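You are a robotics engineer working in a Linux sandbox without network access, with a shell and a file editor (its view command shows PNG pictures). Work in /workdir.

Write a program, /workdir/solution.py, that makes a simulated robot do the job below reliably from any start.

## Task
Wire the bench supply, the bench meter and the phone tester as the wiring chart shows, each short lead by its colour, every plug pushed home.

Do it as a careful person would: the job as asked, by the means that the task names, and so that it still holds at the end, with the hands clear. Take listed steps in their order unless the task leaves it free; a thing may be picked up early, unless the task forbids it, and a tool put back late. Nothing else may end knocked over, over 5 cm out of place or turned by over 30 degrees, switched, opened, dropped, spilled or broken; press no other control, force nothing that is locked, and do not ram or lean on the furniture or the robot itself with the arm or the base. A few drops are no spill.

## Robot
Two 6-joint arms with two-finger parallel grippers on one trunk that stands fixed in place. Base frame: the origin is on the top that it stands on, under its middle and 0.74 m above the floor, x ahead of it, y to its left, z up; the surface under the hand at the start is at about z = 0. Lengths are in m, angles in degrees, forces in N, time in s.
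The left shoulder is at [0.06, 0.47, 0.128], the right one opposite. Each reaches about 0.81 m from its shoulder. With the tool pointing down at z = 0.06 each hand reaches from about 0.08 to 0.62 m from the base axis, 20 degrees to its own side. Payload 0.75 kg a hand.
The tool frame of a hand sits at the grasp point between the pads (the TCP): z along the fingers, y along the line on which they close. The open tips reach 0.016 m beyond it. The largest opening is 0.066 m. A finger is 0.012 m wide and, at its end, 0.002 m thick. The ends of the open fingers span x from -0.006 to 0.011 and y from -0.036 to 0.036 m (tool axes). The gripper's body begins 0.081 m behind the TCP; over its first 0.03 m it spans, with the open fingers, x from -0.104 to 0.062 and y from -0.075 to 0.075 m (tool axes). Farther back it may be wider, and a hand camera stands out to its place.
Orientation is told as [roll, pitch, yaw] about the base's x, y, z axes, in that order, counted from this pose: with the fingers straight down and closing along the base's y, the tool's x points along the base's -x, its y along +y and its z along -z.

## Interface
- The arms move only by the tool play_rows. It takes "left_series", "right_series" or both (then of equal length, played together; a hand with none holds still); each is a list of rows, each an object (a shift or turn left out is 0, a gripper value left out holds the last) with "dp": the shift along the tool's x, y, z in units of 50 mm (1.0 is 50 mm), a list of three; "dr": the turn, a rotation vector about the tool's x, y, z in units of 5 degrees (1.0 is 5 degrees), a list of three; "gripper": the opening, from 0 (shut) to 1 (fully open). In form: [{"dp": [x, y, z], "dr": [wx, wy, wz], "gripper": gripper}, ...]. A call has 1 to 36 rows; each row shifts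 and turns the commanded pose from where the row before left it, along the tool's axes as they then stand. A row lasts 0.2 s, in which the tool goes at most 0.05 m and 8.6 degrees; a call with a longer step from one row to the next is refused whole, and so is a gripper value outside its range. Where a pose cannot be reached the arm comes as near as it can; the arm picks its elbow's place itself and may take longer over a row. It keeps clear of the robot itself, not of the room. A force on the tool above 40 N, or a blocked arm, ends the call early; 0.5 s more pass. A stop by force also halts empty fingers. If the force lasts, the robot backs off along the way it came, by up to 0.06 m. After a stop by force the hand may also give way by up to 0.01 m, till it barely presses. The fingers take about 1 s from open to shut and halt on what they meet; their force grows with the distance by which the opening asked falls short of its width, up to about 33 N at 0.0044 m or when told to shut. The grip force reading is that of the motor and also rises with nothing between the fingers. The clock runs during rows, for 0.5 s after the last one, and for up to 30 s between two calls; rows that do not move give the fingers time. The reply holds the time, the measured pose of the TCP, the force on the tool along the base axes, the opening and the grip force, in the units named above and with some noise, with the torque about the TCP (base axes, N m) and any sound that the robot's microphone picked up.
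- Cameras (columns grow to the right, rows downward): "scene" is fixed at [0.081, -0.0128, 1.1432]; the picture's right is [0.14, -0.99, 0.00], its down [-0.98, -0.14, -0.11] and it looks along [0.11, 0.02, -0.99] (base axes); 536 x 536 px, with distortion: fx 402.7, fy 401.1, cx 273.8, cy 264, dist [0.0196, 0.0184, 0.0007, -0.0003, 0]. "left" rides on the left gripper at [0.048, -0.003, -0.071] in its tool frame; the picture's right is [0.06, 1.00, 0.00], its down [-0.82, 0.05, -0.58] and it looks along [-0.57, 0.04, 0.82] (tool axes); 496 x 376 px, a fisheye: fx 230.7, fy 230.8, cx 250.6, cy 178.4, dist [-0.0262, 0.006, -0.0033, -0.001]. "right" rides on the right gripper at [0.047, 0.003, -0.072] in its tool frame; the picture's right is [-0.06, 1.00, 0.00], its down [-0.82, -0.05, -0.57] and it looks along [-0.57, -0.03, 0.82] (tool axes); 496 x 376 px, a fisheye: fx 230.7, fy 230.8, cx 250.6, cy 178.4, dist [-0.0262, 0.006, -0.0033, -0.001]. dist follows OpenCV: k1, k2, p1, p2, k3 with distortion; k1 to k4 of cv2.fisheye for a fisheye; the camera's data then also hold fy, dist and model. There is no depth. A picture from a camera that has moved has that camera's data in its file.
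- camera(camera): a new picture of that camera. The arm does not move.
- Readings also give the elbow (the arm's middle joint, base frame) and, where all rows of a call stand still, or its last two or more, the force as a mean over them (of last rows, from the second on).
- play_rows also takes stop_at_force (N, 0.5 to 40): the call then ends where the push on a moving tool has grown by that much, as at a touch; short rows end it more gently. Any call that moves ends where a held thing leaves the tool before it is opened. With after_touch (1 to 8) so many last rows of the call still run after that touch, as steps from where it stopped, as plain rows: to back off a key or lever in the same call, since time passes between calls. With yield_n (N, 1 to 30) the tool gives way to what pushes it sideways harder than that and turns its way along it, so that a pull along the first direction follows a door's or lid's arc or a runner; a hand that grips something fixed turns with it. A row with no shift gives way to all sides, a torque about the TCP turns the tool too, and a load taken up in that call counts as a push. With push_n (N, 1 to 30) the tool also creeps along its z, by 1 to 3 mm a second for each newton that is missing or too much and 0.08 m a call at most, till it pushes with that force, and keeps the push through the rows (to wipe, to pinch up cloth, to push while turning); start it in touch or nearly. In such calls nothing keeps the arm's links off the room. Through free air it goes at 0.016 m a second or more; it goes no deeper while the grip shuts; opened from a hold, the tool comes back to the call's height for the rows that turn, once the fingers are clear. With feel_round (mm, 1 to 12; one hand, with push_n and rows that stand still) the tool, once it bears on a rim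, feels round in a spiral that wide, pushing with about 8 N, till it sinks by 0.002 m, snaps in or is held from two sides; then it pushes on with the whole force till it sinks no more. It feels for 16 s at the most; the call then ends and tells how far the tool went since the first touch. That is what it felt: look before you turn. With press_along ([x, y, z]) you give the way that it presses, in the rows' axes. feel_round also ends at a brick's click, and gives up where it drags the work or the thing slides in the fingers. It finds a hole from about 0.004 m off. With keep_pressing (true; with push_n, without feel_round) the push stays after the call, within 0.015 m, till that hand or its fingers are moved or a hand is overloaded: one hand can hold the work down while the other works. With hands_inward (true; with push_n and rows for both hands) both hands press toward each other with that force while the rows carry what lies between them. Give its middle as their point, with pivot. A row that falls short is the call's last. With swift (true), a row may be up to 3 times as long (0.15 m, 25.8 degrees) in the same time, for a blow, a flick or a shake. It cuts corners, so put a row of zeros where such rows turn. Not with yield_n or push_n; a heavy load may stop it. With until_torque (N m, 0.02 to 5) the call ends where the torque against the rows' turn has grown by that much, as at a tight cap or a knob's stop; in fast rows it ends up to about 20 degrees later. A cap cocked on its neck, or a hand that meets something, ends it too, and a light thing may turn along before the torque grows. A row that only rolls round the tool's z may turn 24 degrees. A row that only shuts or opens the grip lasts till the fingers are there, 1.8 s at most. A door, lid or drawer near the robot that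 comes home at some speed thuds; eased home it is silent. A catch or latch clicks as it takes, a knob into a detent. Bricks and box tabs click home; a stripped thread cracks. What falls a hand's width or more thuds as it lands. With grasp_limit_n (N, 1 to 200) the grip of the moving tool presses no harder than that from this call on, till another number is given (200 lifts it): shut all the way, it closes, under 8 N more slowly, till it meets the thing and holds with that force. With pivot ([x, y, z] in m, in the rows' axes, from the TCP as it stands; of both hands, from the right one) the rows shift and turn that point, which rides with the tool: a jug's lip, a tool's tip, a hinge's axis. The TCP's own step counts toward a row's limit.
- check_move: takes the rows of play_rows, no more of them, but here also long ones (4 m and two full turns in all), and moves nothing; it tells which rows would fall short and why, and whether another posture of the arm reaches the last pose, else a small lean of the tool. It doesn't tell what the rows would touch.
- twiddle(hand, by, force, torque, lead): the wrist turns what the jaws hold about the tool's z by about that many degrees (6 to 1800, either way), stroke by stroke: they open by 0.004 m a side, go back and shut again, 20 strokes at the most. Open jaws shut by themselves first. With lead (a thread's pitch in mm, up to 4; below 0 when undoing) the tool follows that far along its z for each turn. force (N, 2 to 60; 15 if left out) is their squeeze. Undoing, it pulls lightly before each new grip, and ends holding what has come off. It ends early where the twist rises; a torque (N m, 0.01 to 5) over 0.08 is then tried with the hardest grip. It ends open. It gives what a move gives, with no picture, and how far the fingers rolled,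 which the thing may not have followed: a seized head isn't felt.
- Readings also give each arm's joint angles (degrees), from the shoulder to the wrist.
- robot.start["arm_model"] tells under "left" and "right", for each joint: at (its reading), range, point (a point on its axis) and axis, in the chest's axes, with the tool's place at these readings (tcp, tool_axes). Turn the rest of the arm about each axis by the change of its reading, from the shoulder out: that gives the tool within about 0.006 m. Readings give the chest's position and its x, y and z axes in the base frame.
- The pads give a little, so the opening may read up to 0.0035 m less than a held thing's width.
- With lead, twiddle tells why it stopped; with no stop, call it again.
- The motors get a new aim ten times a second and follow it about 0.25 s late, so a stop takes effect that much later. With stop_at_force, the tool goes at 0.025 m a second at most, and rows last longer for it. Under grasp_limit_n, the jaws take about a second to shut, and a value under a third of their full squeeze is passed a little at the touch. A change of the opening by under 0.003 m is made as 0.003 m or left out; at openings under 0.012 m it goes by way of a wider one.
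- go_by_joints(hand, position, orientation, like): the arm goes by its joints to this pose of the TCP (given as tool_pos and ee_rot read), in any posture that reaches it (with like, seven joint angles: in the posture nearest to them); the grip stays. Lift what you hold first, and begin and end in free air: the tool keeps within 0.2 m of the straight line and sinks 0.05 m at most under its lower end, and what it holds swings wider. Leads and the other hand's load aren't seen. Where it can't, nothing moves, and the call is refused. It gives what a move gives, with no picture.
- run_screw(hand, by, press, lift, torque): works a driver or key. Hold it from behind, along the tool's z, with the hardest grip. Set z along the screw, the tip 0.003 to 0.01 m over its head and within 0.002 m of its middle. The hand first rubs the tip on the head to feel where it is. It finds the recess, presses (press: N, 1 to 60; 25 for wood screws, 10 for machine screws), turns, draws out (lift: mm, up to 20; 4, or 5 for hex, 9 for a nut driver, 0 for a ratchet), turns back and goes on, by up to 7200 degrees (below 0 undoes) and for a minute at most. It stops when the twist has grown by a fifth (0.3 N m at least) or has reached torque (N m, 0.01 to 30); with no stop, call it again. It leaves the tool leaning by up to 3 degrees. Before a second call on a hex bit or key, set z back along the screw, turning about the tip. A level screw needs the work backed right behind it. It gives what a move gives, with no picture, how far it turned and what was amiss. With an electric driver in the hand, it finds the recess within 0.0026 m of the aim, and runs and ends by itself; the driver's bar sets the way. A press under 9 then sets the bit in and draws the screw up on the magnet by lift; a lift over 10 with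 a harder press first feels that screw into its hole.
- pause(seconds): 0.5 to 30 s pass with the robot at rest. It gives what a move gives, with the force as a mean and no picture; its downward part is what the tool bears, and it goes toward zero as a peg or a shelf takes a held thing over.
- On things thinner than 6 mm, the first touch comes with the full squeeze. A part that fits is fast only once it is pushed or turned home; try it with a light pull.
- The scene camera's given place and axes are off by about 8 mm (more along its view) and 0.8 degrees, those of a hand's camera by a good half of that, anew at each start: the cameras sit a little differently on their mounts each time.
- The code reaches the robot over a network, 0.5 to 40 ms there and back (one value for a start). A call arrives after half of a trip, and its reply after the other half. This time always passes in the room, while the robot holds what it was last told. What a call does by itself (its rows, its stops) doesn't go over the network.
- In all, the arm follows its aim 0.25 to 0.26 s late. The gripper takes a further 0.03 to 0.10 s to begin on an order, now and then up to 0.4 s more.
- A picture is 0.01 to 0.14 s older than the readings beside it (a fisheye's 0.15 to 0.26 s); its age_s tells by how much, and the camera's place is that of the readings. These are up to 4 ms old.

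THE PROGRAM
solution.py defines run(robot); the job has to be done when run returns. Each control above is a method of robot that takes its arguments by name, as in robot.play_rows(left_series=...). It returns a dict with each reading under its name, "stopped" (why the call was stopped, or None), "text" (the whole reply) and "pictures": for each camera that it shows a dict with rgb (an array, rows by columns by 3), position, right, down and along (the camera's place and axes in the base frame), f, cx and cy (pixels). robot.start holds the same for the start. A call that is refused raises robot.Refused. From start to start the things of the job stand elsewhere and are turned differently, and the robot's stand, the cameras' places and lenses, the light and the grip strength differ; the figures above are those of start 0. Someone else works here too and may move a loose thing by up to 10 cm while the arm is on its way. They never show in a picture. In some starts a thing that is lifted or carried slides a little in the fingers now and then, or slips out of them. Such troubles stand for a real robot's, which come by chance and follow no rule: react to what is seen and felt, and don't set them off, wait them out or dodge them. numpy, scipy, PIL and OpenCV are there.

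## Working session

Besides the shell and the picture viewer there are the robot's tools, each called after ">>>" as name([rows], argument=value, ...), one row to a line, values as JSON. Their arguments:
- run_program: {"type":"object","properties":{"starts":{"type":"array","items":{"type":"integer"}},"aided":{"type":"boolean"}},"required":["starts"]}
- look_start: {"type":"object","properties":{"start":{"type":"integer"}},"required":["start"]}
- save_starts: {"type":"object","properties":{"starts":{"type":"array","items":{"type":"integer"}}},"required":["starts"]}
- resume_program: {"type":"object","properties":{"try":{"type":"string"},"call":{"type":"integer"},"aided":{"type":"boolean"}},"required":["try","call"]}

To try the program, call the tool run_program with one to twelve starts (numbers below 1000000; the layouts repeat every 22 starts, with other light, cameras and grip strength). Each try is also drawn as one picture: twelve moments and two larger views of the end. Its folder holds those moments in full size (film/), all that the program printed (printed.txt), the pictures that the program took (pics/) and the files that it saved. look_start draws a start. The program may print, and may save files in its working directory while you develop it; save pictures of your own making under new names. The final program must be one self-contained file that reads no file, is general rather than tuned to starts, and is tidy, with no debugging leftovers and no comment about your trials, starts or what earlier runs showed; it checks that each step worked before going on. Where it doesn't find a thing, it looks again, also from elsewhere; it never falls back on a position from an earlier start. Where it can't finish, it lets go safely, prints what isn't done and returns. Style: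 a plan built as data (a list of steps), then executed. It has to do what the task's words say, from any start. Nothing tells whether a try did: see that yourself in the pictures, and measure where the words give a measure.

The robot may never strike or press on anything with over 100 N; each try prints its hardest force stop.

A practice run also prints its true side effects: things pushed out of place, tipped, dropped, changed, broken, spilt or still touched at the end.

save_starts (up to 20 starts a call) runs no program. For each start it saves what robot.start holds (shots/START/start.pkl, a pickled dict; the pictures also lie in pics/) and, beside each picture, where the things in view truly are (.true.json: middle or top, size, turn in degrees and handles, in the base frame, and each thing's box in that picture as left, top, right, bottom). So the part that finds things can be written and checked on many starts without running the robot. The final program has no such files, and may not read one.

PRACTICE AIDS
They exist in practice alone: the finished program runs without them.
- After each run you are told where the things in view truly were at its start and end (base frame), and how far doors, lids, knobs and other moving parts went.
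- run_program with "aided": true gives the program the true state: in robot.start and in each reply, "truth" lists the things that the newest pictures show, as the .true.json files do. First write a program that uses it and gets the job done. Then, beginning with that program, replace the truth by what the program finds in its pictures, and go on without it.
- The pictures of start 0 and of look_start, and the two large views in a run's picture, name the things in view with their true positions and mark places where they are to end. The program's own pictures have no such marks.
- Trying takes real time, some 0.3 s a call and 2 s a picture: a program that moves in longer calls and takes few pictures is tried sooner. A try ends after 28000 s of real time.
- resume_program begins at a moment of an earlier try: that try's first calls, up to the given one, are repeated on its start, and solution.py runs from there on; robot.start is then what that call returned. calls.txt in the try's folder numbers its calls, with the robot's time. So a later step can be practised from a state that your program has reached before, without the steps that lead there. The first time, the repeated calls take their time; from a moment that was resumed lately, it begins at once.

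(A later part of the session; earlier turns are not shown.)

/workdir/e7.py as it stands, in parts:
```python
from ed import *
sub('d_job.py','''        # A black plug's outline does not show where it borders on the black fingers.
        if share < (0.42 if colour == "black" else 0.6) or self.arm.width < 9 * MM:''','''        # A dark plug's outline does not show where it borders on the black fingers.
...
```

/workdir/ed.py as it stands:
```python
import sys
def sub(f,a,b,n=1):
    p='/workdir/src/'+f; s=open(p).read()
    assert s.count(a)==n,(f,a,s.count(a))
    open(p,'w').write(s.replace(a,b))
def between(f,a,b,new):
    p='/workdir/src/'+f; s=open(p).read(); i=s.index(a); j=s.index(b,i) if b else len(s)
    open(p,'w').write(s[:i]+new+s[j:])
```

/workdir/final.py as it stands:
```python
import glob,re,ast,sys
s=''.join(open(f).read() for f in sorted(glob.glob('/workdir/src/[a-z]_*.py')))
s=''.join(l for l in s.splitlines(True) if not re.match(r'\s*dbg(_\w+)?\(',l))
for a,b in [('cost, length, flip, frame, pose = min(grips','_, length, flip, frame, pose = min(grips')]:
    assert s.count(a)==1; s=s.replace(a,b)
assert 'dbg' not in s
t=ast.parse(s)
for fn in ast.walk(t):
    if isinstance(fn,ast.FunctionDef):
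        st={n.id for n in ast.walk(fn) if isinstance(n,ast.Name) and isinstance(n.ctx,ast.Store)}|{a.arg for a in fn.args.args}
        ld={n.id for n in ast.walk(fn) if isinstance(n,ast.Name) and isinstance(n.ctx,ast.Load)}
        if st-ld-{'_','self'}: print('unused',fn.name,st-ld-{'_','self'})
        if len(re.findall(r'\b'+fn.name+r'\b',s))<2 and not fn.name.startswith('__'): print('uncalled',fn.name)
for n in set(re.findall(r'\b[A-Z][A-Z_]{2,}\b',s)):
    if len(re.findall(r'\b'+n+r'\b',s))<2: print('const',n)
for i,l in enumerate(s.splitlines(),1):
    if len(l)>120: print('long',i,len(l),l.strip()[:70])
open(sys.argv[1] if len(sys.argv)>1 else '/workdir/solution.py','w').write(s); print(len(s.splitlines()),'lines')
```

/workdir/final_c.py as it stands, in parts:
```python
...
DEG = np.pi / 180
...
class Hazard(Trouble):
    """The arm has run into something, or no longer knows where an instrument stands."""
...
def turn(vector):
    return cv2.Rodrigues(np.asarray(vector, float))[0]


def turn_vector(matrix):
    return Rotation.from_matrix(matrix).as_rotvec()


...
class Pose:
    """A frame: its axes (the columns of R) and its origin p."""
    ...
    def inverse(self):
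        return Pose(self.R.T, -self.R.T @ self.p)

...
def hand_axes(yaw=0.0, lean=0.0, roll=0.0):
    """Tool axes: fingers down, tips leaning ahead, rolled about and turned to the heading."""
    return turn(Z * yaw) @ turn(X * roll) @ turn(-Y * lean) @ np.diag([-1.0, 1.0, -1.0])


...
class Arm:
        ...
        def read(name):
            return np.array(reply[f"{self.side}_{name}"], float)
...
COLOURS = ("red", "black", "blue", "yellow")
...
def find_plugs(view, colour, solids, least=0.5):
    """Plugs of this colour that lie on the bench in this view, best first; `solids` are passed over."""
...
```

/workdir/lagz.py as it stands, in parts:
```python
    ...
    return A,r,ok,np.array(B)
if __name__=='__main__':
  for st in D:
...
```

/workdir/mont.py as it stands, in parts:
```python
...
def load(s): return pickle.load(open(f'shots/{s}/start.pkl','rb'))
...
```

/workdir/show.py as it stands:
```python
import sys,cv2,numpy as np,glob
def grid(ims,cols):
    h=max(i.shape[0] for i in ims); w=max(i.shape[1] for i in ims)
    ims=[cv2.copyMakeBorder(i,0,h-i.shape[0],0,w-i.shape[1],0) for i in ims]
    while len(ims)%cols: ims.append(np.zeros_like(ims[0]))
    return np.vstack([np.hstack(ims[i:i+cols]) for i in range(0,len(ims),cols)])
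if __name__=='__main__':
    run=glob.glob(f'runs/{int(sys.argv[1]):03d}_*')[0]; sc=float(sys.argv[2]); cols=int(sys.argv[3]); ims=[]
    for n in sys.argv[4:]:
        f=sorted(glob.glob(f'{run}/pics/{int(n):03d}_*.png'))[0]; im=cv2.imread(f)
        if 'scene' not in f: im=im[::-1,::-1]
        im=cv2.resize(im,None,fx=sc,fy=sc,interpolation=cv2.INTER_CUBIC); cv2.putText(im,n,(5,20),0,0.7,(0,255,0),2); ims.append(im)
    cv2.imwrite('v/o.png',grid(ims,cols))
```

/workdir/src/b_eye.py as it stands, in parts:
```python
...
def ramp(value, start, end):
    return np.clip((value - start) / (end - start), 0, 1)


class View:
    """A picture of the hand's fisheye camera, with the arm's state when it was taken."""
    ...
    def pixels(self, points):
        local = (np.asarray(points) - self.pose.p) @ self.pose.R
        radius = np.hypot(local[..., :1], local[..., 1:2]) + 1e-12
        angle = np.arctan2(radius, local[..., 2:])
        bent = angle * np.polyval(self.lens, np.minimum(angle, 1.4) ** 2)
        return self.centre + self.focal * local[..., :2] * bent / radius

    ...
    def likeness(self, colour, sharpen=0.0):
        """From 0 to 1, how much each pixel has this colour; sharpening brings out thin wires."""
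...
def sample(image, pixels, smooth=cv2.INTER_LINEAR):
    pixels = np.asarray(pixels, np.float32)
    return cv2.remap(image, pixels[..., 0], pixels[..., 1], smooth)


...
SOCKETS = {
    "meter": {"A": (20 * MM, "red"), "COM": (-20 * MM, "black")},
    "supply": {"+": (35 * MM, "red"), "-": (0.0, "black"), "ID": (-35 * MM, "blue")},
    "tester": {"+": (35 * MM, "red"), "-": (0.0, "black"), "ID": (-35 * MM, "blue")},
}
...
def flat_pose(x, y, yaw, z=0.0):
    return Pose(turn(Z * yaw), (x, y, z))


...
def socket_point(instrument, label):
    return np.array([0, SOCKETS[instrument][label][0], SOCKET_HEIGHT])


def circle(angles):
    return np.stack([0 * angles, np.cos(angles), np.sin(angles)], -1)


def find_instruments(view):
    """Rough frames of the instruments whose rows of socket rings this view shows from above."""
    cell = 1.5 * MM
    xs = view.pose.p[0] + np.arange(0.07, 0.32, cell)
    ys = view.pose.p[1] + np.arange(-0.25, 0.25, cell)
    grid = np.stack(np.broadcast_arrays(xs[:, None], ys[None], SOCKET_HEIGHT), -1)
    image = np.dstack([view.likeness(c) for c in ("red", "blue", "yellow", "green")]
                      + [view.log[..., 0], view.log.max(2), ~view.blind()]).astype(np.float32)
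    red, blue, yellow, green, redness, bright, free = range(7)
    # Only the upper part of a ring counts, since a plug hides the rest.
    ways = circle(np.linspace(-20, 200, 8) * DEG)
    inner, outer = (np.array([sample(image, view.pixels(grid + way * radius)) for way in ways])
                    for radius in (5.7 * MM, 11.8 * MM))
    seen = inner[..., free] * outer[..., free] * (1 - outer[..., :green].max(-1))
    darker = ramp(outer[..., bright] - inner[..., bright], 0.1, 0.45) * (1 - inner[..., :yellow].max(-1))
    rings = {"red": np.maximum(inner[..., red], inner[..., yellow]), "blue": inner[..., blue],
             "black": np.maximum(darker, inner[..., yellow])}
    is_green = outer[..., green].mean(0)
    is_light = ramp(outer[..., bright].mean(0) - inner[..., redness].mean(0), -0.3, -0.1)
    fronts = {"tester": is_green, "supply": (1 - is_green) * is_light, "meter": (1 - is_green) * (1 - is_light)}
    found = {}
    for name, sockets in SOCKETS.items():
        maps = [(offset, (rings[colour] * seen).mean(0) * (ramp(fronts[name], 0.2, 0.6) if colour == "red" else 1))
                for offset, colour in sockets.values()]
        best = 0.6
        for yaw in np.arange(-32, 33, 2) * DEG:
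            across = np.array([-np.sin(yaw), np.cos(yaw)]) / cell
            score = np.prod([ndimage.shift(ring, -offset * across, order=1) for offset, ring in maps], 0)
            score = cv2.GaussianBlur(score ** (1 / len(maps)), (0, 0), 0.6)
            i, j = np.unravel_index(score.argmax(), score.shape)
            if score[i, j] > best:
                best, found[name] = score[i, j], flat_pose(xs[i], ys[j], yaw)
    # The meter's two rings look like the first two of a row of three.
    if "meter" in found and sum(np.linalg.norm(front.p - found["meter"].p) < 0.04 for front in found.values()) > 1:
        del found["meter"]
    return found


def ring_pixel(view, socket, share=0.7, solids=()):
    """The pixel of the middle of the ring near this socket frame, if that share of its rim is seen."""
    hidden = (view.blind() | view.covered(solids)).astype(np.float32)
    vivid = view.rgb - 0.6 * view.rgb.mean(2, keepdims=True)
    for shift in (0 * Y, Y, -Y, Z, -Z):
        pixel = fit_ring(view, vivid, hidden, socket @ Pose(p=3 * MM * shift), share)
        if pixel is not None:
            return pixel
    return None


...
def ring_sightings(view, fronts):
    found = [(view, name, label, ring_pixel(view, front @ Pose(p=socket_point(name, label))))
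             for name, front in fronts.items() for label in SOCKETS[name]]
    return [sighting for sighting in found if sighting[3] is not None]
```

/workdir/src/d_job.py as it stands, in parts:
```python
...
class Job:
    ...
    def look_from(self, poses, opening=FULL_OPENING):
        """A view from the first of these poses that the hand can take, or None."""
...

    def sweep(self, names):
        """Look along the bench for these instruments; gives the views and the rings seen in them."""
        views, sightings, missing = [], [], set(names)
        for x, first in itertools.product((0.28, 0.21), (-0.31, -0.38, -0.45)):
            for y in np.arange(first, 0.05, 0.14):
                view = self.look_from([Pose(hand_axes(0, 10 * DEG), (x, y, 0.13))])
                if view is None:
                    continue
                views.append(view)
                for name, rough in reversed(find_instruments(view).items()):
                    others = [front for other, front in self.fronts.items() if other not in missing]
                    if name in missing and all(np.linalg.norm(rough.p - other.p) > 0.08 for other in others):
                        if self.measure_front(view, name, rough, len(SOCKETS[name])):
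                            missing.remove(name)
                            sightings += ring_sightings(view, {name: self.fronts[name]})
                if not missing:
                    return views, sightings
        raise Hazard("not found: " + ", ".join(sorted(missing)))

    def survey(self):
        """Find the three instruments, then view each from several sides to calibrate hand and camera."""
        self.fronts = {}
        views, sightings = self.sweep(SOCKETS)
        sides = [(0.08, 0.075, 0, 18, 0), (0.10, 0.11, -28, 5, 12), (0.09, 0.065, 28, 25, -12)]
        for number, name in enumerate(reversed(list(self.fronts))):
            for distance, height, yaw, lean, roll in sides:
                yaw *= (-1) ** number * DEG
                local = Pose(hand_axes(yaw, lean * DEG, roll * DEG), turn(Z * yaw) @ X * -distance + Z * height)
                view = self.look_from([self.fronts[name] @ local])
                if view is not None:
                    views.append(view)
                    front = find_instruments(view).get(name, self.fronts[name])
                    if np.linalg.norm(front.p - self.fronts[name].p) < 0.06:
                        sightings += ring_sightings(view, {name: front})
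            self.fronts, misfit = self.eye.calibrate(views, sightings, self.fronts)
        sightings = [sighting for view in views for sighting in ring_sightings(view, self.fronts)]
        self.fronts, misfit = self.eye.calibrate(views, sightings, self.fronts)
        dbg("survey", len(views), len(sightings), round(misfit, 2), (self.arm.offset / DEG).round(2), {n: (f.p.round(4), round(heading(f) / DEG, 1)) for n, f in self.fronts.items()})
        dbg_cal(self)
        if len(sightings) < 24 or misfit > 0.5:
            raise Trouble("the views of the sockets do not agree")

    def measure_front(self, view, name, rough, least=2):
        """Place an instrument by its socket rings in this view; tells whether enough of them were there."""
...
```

View /workdir/v/o.png

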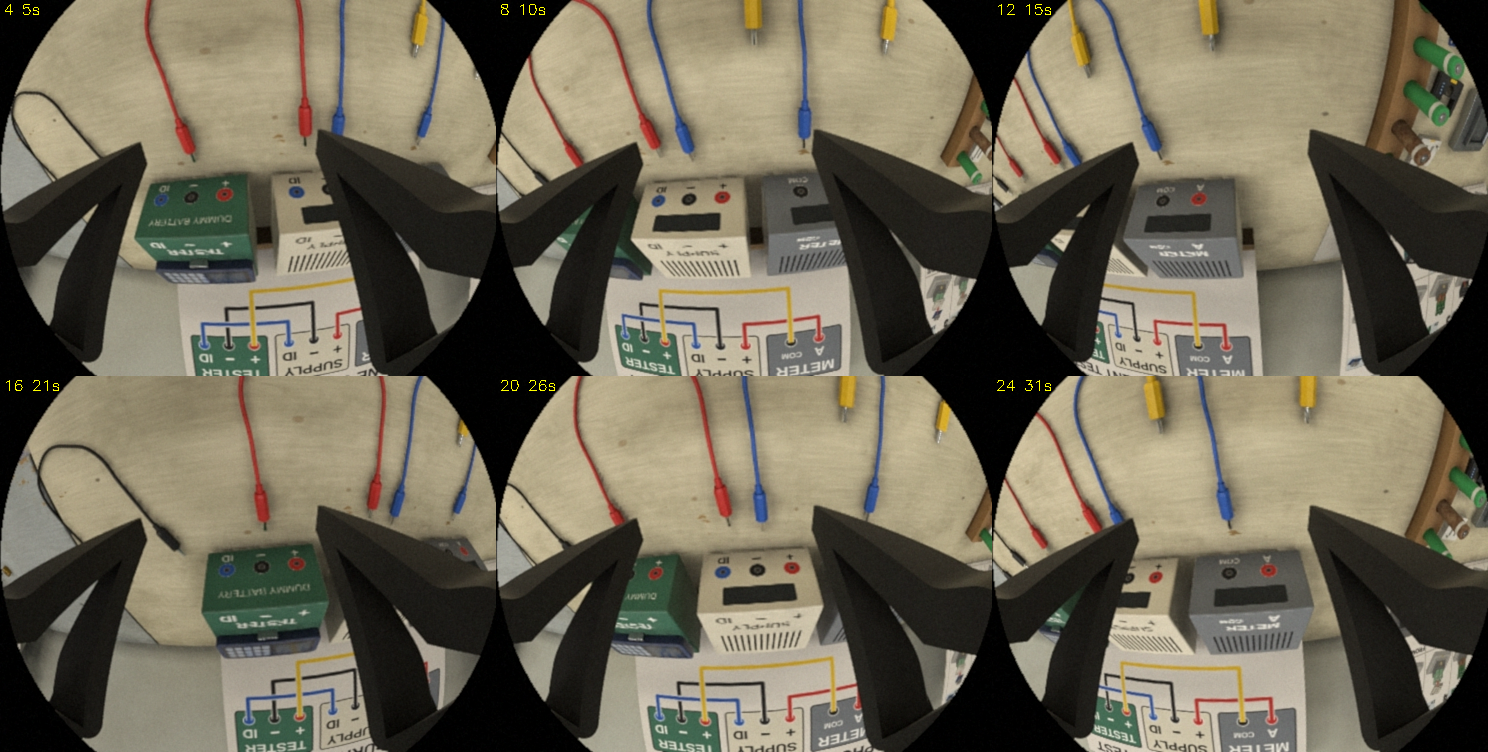

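```bash
cd /workdir && cat >> lib.py <<'EOF'
def pic_views(folder,limit=999):
    import json
    def pose(d): return Pose(turn(turn_vector(np.stack([d[k] for k in('right','down','along')],1))),d['position'])
    P=sorted([p for p in glob.glob(f'/workdir/runs/{folder}/pics/*_right.png') if '/000_' not in p],key=lambda p:int(p.split('/')[-1].split('_')[0]))[:limit]
    mount=pose(dict(right=[-0.06,1,0],down=[-.82,-.05,-.57],along=[-.57,-.03,.82],position=[.047,.003,-.072])); out=[]
    for p in P:
        d=json.load(open(p[:-3]+'json')); d['rgb']=cv2.imread(p)[...,::-1]
        v=View(d,None,.066); v.pose=pose(d); v.tool=v.pose@mount.inverse(); out.append(v)
    return out
EOF
cat > t51.py <<'EOF'
from lib import *
import inspect
src=open('src/b_eye.py').read(); f=src[src.index('def find_instruments'):src.index('def ring_pixel')]
f=f.replace('best = 0.6','best = 0.0').replace("best, found[name] = score[i, j], flat_pose(xs[i], ys[j], yaw)","best, found[name] = score[i, j], flat_pose(xs[i], ys[j], yaw); found[name].s=(round(float(best),2),[round(float(ndimage.shift(ring, -offset * across, order=1)[i,j]),2) for offset,ring in maps])").replace('del found["meter"]','pass')
exec(f)
if __name__=='__main__':
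  for k,v in enumerate(pic_views('031_start201',21)):
    F=find_instruments(v); t=F.get('tester')
    if t is None or abs(t.p[1]+.36)>.03: continue
    print(k,v.tool.p.round(2),t.p.round(3),t.s,[ring_pixel(v,t@Pose(p=socket_point('tester',l))) is not None for l in SOCKETS['tester']])
    for l in SOCKETS['tester']:
        w=circle(np.linspace(-20,200,8)*DEG); c=t(socket_point('tester',l))
        print('   ',l,[np.exp(sample(v.log,v.pixels(c+w*r)[None])[0].mean(0)).round()-6 for r in (.0057,.0118)],[[sample(v.likeness(n),v.pixels(c+w*r)[None]).mean().round(2).item() for n in ('red','blue','yellow','green')] for r in (.0057,.0118)])
EOF
python3 t51.py | sed 's/\([0-9]\.[0-9][0-9]\)[0-9]\{4,\}/\1/g'
```

```text
3 [ 0.28 -0.38  0.13] [ 0.4   -0.374  0.   ] (0.82, [0.96, 1.0, 0.71]) [True, True, True]
    + [array([112.,  39.,  31.], dtype=float32), array([46., 64., 46.], dtype=float32)] [[0.99, 0.0, 0.0, 0.0], [0.0, 0.0, 0.0, 0.69]]
    - [array([28., 27., 21.], dtype=float32), array([44., 67., 49.], dtype=float32)] [[0.0, 0.0, 0.0, 0.0], [0.0, 0.0, 0.0, 0.94]]
    ID [array([43., 60., 85.], dtype=float32), array([44., 67., 56.], dtype=float32)] [[0.0, 0.77, 0.0, 0.0], [0.0, 0.00, 0.0, 0.68]]
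11 [ 0.21 -0.31  0.13] [ 0.408 -0.382  0.   ] (0.81, [0.79, 1.0, 0.79]) [True, True, True]
    + [array([114.,  52.,  42.], dtype=float32), array([54., 69., 50.], dtype=float32)] [[0.82, 0.0, 0.0, 0.0], [0.0, 0.0, 0.0, 0.62]]
    - [array([35., 35., 28.], dtype=float32), array([50., 72., 53.], dtype=float32)] [[0.0, 0.0, 0.0, 0.0], [0.0, 0.0, 0.0, 0.87]]
    ID [array([46., 63., 87.], dtype=float32), array([50., 73., 64.], dtype=float32)] [[0.0, 0.80, 0.0, 0.0], [0.0, 0.0, 0.0, 0.62]]
14 [ 0.21 -0.38  0.13] [ 0.402 -0.376  0.   ] (0.85, [0.8, 1.0, 0.91]) [True, True, True]
    + [array([128.,  55.,  44.], dtype=float32), array([60., 79., 57.], dtype=float32)] [[0.86, 0.0, 0.0, 0.0], [0.0, 0.0, 0.0, 0.64]]
    - [array([36., 36., 29.], dtype=float32), array([53., 78., 57.], dtype=float32)] [[0.0, 0.0, 0.0, 0.0], [0.0, 0.0, 0.0, 0.97]]
    ID [array([50., 69., 99.], dtype=float32), array([54., 80., 63.], dtype=float32)] [[0.0, 0.93, 0.0, 0.0], [0.0, 0.0, 0.0, 0.87]]
18 [ 0.21 -0.31  0.13] [ 0.408 -0.382  0.   ] (0.81, [0.74, 1.0, 0.84]) [True, True, True]
    + [array([110.,  50.,  39.], dtype=float32), array([53., 68., 49.], dtype=float32)] [[0.76, 0.0, 0.0, 0.0], [0.0, 0.0, 0.0, 0.61]]
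    - [array([33., 33., 26.], dtype=float32), array([46., 69., 50.], dtype=float32)] [[0.0, 0.0, 0.0, 0.0], [0.0, 0.0, 0.0, 0.93]]
    ID [array([45., 62., 87.], dtype=float32), array([49., 73., 61.], dtype=float32)] [[0.0, 0.88, 0.0, 0.0], [0.0, 0.0, 0.0, 0.72]]
```

```bash
cd /workdir && cat > t52.py <<'EOF'
from lib import *
import lib, t51
j=Job.__new__(Job); j.fronts={}; j.plugged=set(); missing=set(SOCKETS)
for k,v in enumerate(pic_views('031_start201',7)):
    F=lib.find_instruments(v); print(k,v.tool.p.round(2),{n:(f.p[:2].round(3).tolist(),f.s[0]) for n,f in t51.find_instruments(v).items()})
    for name,rough in reversed(F.items()):
        others=[f for o,f in j.fronts.items() if o not in missing]
        ok=all(np.linalg.norm(rough.p-o.p)>.08 for o in others)
        m=name in missing and ok and j.measure_front(v,name,rough,len(SOCKETS[name]))
        if m: missing.remove(name)
        print('   ',name,rough.p.round(3),ok,m)
EOF
python3 t52.py
```

```text
0 [ 0.28 -0.31  0.13] {'meter': ([0.402, -0.362], 0.77)}
    meter [ 0.402 -0.362  0.   ] True True
1 [ 0.28 -0.17  0.13] {'meter': ([0.353, -0.383], 0.23)}
2 [ 0.28 -0.03  0.13] {'meter': ([0.411, -0.106], 0.69)}
    meter [ 0.411 -0.106  0.   ] True False
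3 [ 0.28 -0.38  0.13] {'meter': ([0.398, -0.356], 0.64), 'supply': ([0.398, -0.375], 0.54), 'tester': ([0.4, -0.374], 0.82)}
    tester [ 0.4   -0.374  0.   ] False False
4 [ 0.28 -0.24  0.13] {'meter': ([0.337, -0.384], 0.27), 'supply': ([0.405, -0.237], 0.82)}
    supply [ 0.405 -0.237  0.   ] True True
5 [ 0.28 -0.1   0.13] {'meter': ([0.408, -0.102], 0.89)}
    meter [ 0.408 -0.102  0.   ] True False
6 [0.28 0.04 0.13] {'meter': ([0.498, 0.136], 0.12)}
```

```bash
cd /workdir && cat > t53.py <<'EOF'
from lib import *
import lib,t51,multiprocessing as mp
def one(d):
    out=[]
    for k,v in enumerate(pic_views(d,12)):
        F=t51.find_instruments(v)
        for n,f in F.items():
            if f.s[0]<.45 or abs(f.p[0]-.4)>.04: continue
            y=f(socket_point(n,'COM' if n=='meter' else '-'))[1]; true='tester' if y<-.27 else 'supply' if y<-.14 else 'meter'
            c=f(socket_point(n,'A' if n=='meter' else '+')); w=circle(np.linspace(-20,200,8)*DEG)
            o=sample(v.log,v.pixels(c+w*.0118)[None])[0]; i=sample(v.log,v.pixels(c+w*.0057)[None])[0]
            r,g,b=o.mean(0); out.append((d,k,n,true,f.s[0],g-r,g-b,o.max(1).mean()-i[:,0].mean(),float(sample(v.likeness('green'),v.pixels(c+w*.0118)[None]).mean())))
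    return out
D={d.split('start')[1]:d.split('/')[-1] for d in sorted(glob.glob('runs/0*_start*')) if int(d.split('/')[1][:3]) in (12,13,14,15,18,21,24,25,29,30,31)}
if __name__=='__main__':
    with mp.Pool(2) as p: R=sum(p.map(one,D.values()),[])
    pickle.dump(R,open('fronts.pkl','wb')); print(len(D))
    for t in SOCKETS:
        A=np.array([r[4:] for r in R if r[3]==t and r[2]==t]); A=np.c_[A,(A[:,1]+A[:,2])/2,(2*A[:,1]+A[:,2])/3]
        print(t,len(A),'score g-r g-b light green mid 2:1'); print(np.percentile(A,[0,1,50,99,100],0).round(2))
        for n in SOCKETS:
            if n!=t: print('  taken as',n,sorted([(r[4],r[0],r[1]) for r in R if r[3]==t and r[2]==n])[::-1][:4])
EOF
time python3 t53.py
```

```text
97
meter 410 score g-r g-b light green mid 2:1
[[ 0.46 -0.18 -0.04 -0.48  0.   -0.06 -0.09]
 [ 0.48 -0.16 -0.03 -0.47  0.   -0.04 -0.08]
 [ 0.91 -0.    0.05 -0.39  0.    0.02  0.02]
 [ 0.97  0.1   0.15 -0.24  0.    0.07  0.06]
 [ 0.97  0.1   0.18 -0.21  0.    0.08  0.07]]
  taken as supply []
  taken as tester []
supply 415 score g-r g-b light green mid 2:1
[[ 0.45 -0.33  0.08 -0.19  0.   -0.08 -0.17]
 [ 0.46 -0.23  0.09 -0.16  0.   -0.02 -0.09]
 [ 0.84 -0.06  0.17  0.16  0.    0.06  0.02]
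 [ 0.96  0.04  0.26  0.24  0.    0.09  0.06]
 [ 0.97  0.05  0.28  0.28  0.    0.11  0.08]]
  taken as meter []
  taken as tester []
tester 390 score g-r g-b light green mid 2:1
[[ 0.46 -0.11  0.18 -0.58  0.43  0.07  0.01]
 [ 0.55  0.    0.19 -0.56  0.47  0.1   0.07]
 [ 0.89  0.39  0.26 -0.46  0.92  0.33  0.35]
 [ 0.96  0.52  0.36 -0.07  1.    0.39  0.41]
 [ 0.97  0.53  0.37  0.11  1.    0.39  0.42]]
  taken as meter [(0.9, '031_start201', 11), (0.84, '021_start89', 11), (0.83, '018_start94', 11), (0.82, '018_start94', 10)]
  taken as supply [(0.64, '021_start118', 11), (0.62, '025_start140', 0), (0.62, '021_start118', 0), (0.62, '015_start74', 11)]
real	4m26.213s
user	8m2.492s
sys	0m6.546s
```

```bash
cd /workdir && cat > e8.py <<'EOF'
from ed import *
sub('b_eye.py','    is_green = outer[..., green].mean(0)\n','    is_green = ramp(outer[..., green].mean(0), 0.1, 0.3)\n')
between('d_job.py','    def sweep(self, names):','    def survey(self):','''    def sweep(self, names):
        """Look along the bench for these instruments; gives the views and the rings seen in them."""
        views, sightings, missing = [], {}, set(names)
        for x, first in itertools.product((0.28, 0.21), (-0.31, -0.38, -0.45)):
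            for y in np.arange(first, 0.05, 0.14):
                view = self.look_from([Pose(hand_axes(0, 10 * DEG), (x, y, 0.13))])
                if view is None:
                    continue
                views.append(view)
                for name, rough in reversed(find_instruments(view).items()):
                    rivals = {other for other in set(self.fronts) - missing
                              if np.linalg.norm(rough.p - self.fronts[other].p) < 0.08}
                    # Where a third ring shows, the two seen before were not the meter's.
                    if name in missing and rivals <= {"meter"}:
                        if self.measure_front(view, name, rough, len(SOCKETS[name])):
                            missing = missing - {name} | rivals
                            sightings[name] = ring_sightings(view, {name: self.fronts[name]})
                if not missing:
                    return views, sum(sightings.values(), [])
        raise Hazard("not found: " + ", ".join(sorted(missing)))

''')
EOF
python3 e8.py && python3 final.py final_d.py
cat > t54.py <<'EOF'
from lib import *
import lib,t51,multiprocessing as mp
R=pickle.load(open('fronts.pkl','rb')); C={}
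for r in R:
    if r[2]==r[3]=='meter': C.setdefault(r[0],[]).append(r[5:7])
C={d:np.median(v,0) for d,v in C.items()}; B={d:cv2.imread(f'runs/{d}/pics/000_right.png')[30:120,200:300].mean() for d in C}
ext=lambda key,n=2:sorted(C,key=key)[:n]
T=[(d,'warm',(.06,0,-.06)) for d in ext(lambda d:C[d][0]-C[d][1])]+[(d,'cool',(-.06,0,.06)) for d in ext(lambda d:C[d][1]-C[d][0])]
T+=[(d,'green',(0,.04,0)) for d in ext(lambda d:-C[d].sum())]+[(d,'magenta',(0,-.04,0)) for d in ext(lambda d:C[d].sum())]
T+=[(d,'dark',(-.25,)*3) for d in ext(B.get)]+[(d,'bright',(.15,)*3) for d in ext(lambda d:-B[d])]+[(d,'as is',(0,0,0)) for d in ('031_start201','021_start89','018_start94','021_start118','025_start140')]
def one(a):
    d,tag,g=a; good={n:[] for n in SOCKETS}; bad=[(0,)]; pl={c:0 for c in COLOURS}
    for k,v in enumerate(pic_views(d,16)):
        v.rgb=np.clip(v.rgb*np.exp(g),0,255).astype(np.float32); v.log=np.log(cv2.GaussianBlur(v.rgb,(0,0),.7)+6)
        if k>=12:
            for c in COLOURS: pl[c]+=len([p for p in find_plugs(v,c,[],.6) if p.p[0]<.39])
            continue
        for n,f in t51.find_instruments(v).items():
            y=f(socket_point(n,'COM' if n=='meter' else '-'))[1]; true='none' if abs(f.p[0]-.4)>.04 else 'tester' if y<-.27 else 'supply' if y<-.14 else 'meter'
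            if true==n: good[n].append(f.s[0])
            else: bad.append((f.s[0],true,'as',n))
    return d[9:],tag,{n[0]:sorted(s)[::-1][:3] for n,s in good.items()},max(bad),list(pl.values())
with mp.Pool(2) as p:
    for r in p.map(one,T): print(*r)
EOF
time python3 t54.py
```

```text
const MORPH_CLOSE
const INTER_LINEAR
1512 lines
132 warm {'m': [0.89, 0.89, 0.83], 's': [0.84, 0.74, 0.64], 't': [0.87, 0.8, 0.73]} (0.3, 'none', 'as', 'supply') [6, 3, 7, 6]
71 warm {'m': [0.94, 0.94, 0.93], 's': [0.86, 0.75, 0.69], 't': [0.89, 0.78, 0.77]} (0.47, 'tester', 'as', 'meter') [6, 2, 4, 7]
181 cool {'m': [0.85, 0.76, 0.44], 's': [0.95, 0.92, 0.9], 't': [0.95, 0.9, 0.89]} (0.19, 'supply', 'as', 'meter') [6, 3, 6, 4]
108 cool {'m': [0.81, 0.79, 0.71], 's': [0.9, 0.87, 0.78], 't': [0.92, 0.9, 0.86]} (0.31, 'none', 'as', 'meter') [3, 1, 5, 4]
173 green {'m': [0.96, 0.95, 0.93], 's': [0.91, 0.88, 0.56], 't': [0.93, 0.91, 0.81]} (0.51, 'none', 'as', 'supply') [5, 3, 7, 7]
158 green {'m': [0.96, 0.94, 0.94], 's': [0.93, 0.9, 0.89], 't': [0.92, 0.89, 0.89]} (0.24, 'supply', 'as', 'meter') [6, 3, 6, 5]
94 magenta {'m': [0.84, 0.79, 0.67], 's': [0.92, 0.66, 0.61], 't': [0.74, 0.65, 0.64]} (0.23, 'none', 'as', 'meter') [6, 1, 5, 6]
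132 magenta {'m': [0.89, 0.88, 0.83], 's': [0.88, 0.79, 0.7], 't': [0.9, 0.87, 0.82]} (0.29, 'none', 'as', 'supply') [6, 3, 7, 6]
160 dark {'m': [0.9, 0.83, 0.82], 's': [0.87, 0.77, 0.74], 't': [0.88, 0.8, 0.69]} (0.12, 'supply', 'as', 'meter') [6, 3, 6, 4]
165 dark {'m': [0.96, 0.95, 0.94], 's': [0.95, 0.94, 0.93], 't': [0.95, 0.95, 0.94]} (0.61, 'none', 'as', 'meter') [5, 2, 7, 5]
3 bright {'m': [0.74, 0.71, 0.71], 's': [0.62, 0.6, 0.55], 't': [0.69, 0.6, 0.54]} (0.19, 'none', 'as', 'meter') [7, 0, 3, 0]
198 bright {'m': [0.96, 0.96, 0.94], 's': [0.96, 0.93, 0.9], 't': [0.94, 0.93, 0.92]} (0.25, 'none', 'as', 'supply') [7, 6, 7, 4]
201 as is {'m': [0.89, 0.69, 0.67], 's': [0.82, 0.29, 0.05], 't': [0.85, 0.84]} (0.27, 'none', 'as', 'meter') [2, 0, 4, 5]
89 as is {'m': [0.94, 0.94, 0.86], 's': [0.96, 0.89, 0.76], 't': [0.93, 0.9, 0.73]} (0.17, 'supply', 'as', 'meter') [5, 3, 6, 5]
94 as is {'m': [0.83, 0.79, 0.67], 's': [0.91, 0.65, 0.6], 't': [0.74, 0.65, 0.64]} (0.24, 'none', 'as', 'meter') [6, 1, 5, 6]
118 as is {'m': [0.89, 0.88, 0.78], 's': [0.94, 0.82, 0.82], 't': [0.79, 0.77, 0.7]} (0.11, 'supply', 'as', 'meter') [6, 3, 5, 4]
140 as is {'m': [0.97, 0.96, 0.93], 's': [0.91, 0.89, 0.88], 't': [0.94, 0.9, 0.89]} (0.15, 'supply', 'as', 'meter') [6, 2, 5, 4]
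real	2m25.218s
user	4m25.025s
sys	0m1.692s
```

```bash
cd /workdir && cp -r src src_bak031 && python3 final.py && cmp solution.py final_d.py && python3 -m py_compile solution.py
```

```text
const INTER_LINEAR
const MORPH_CLOSE
1512 lines
```

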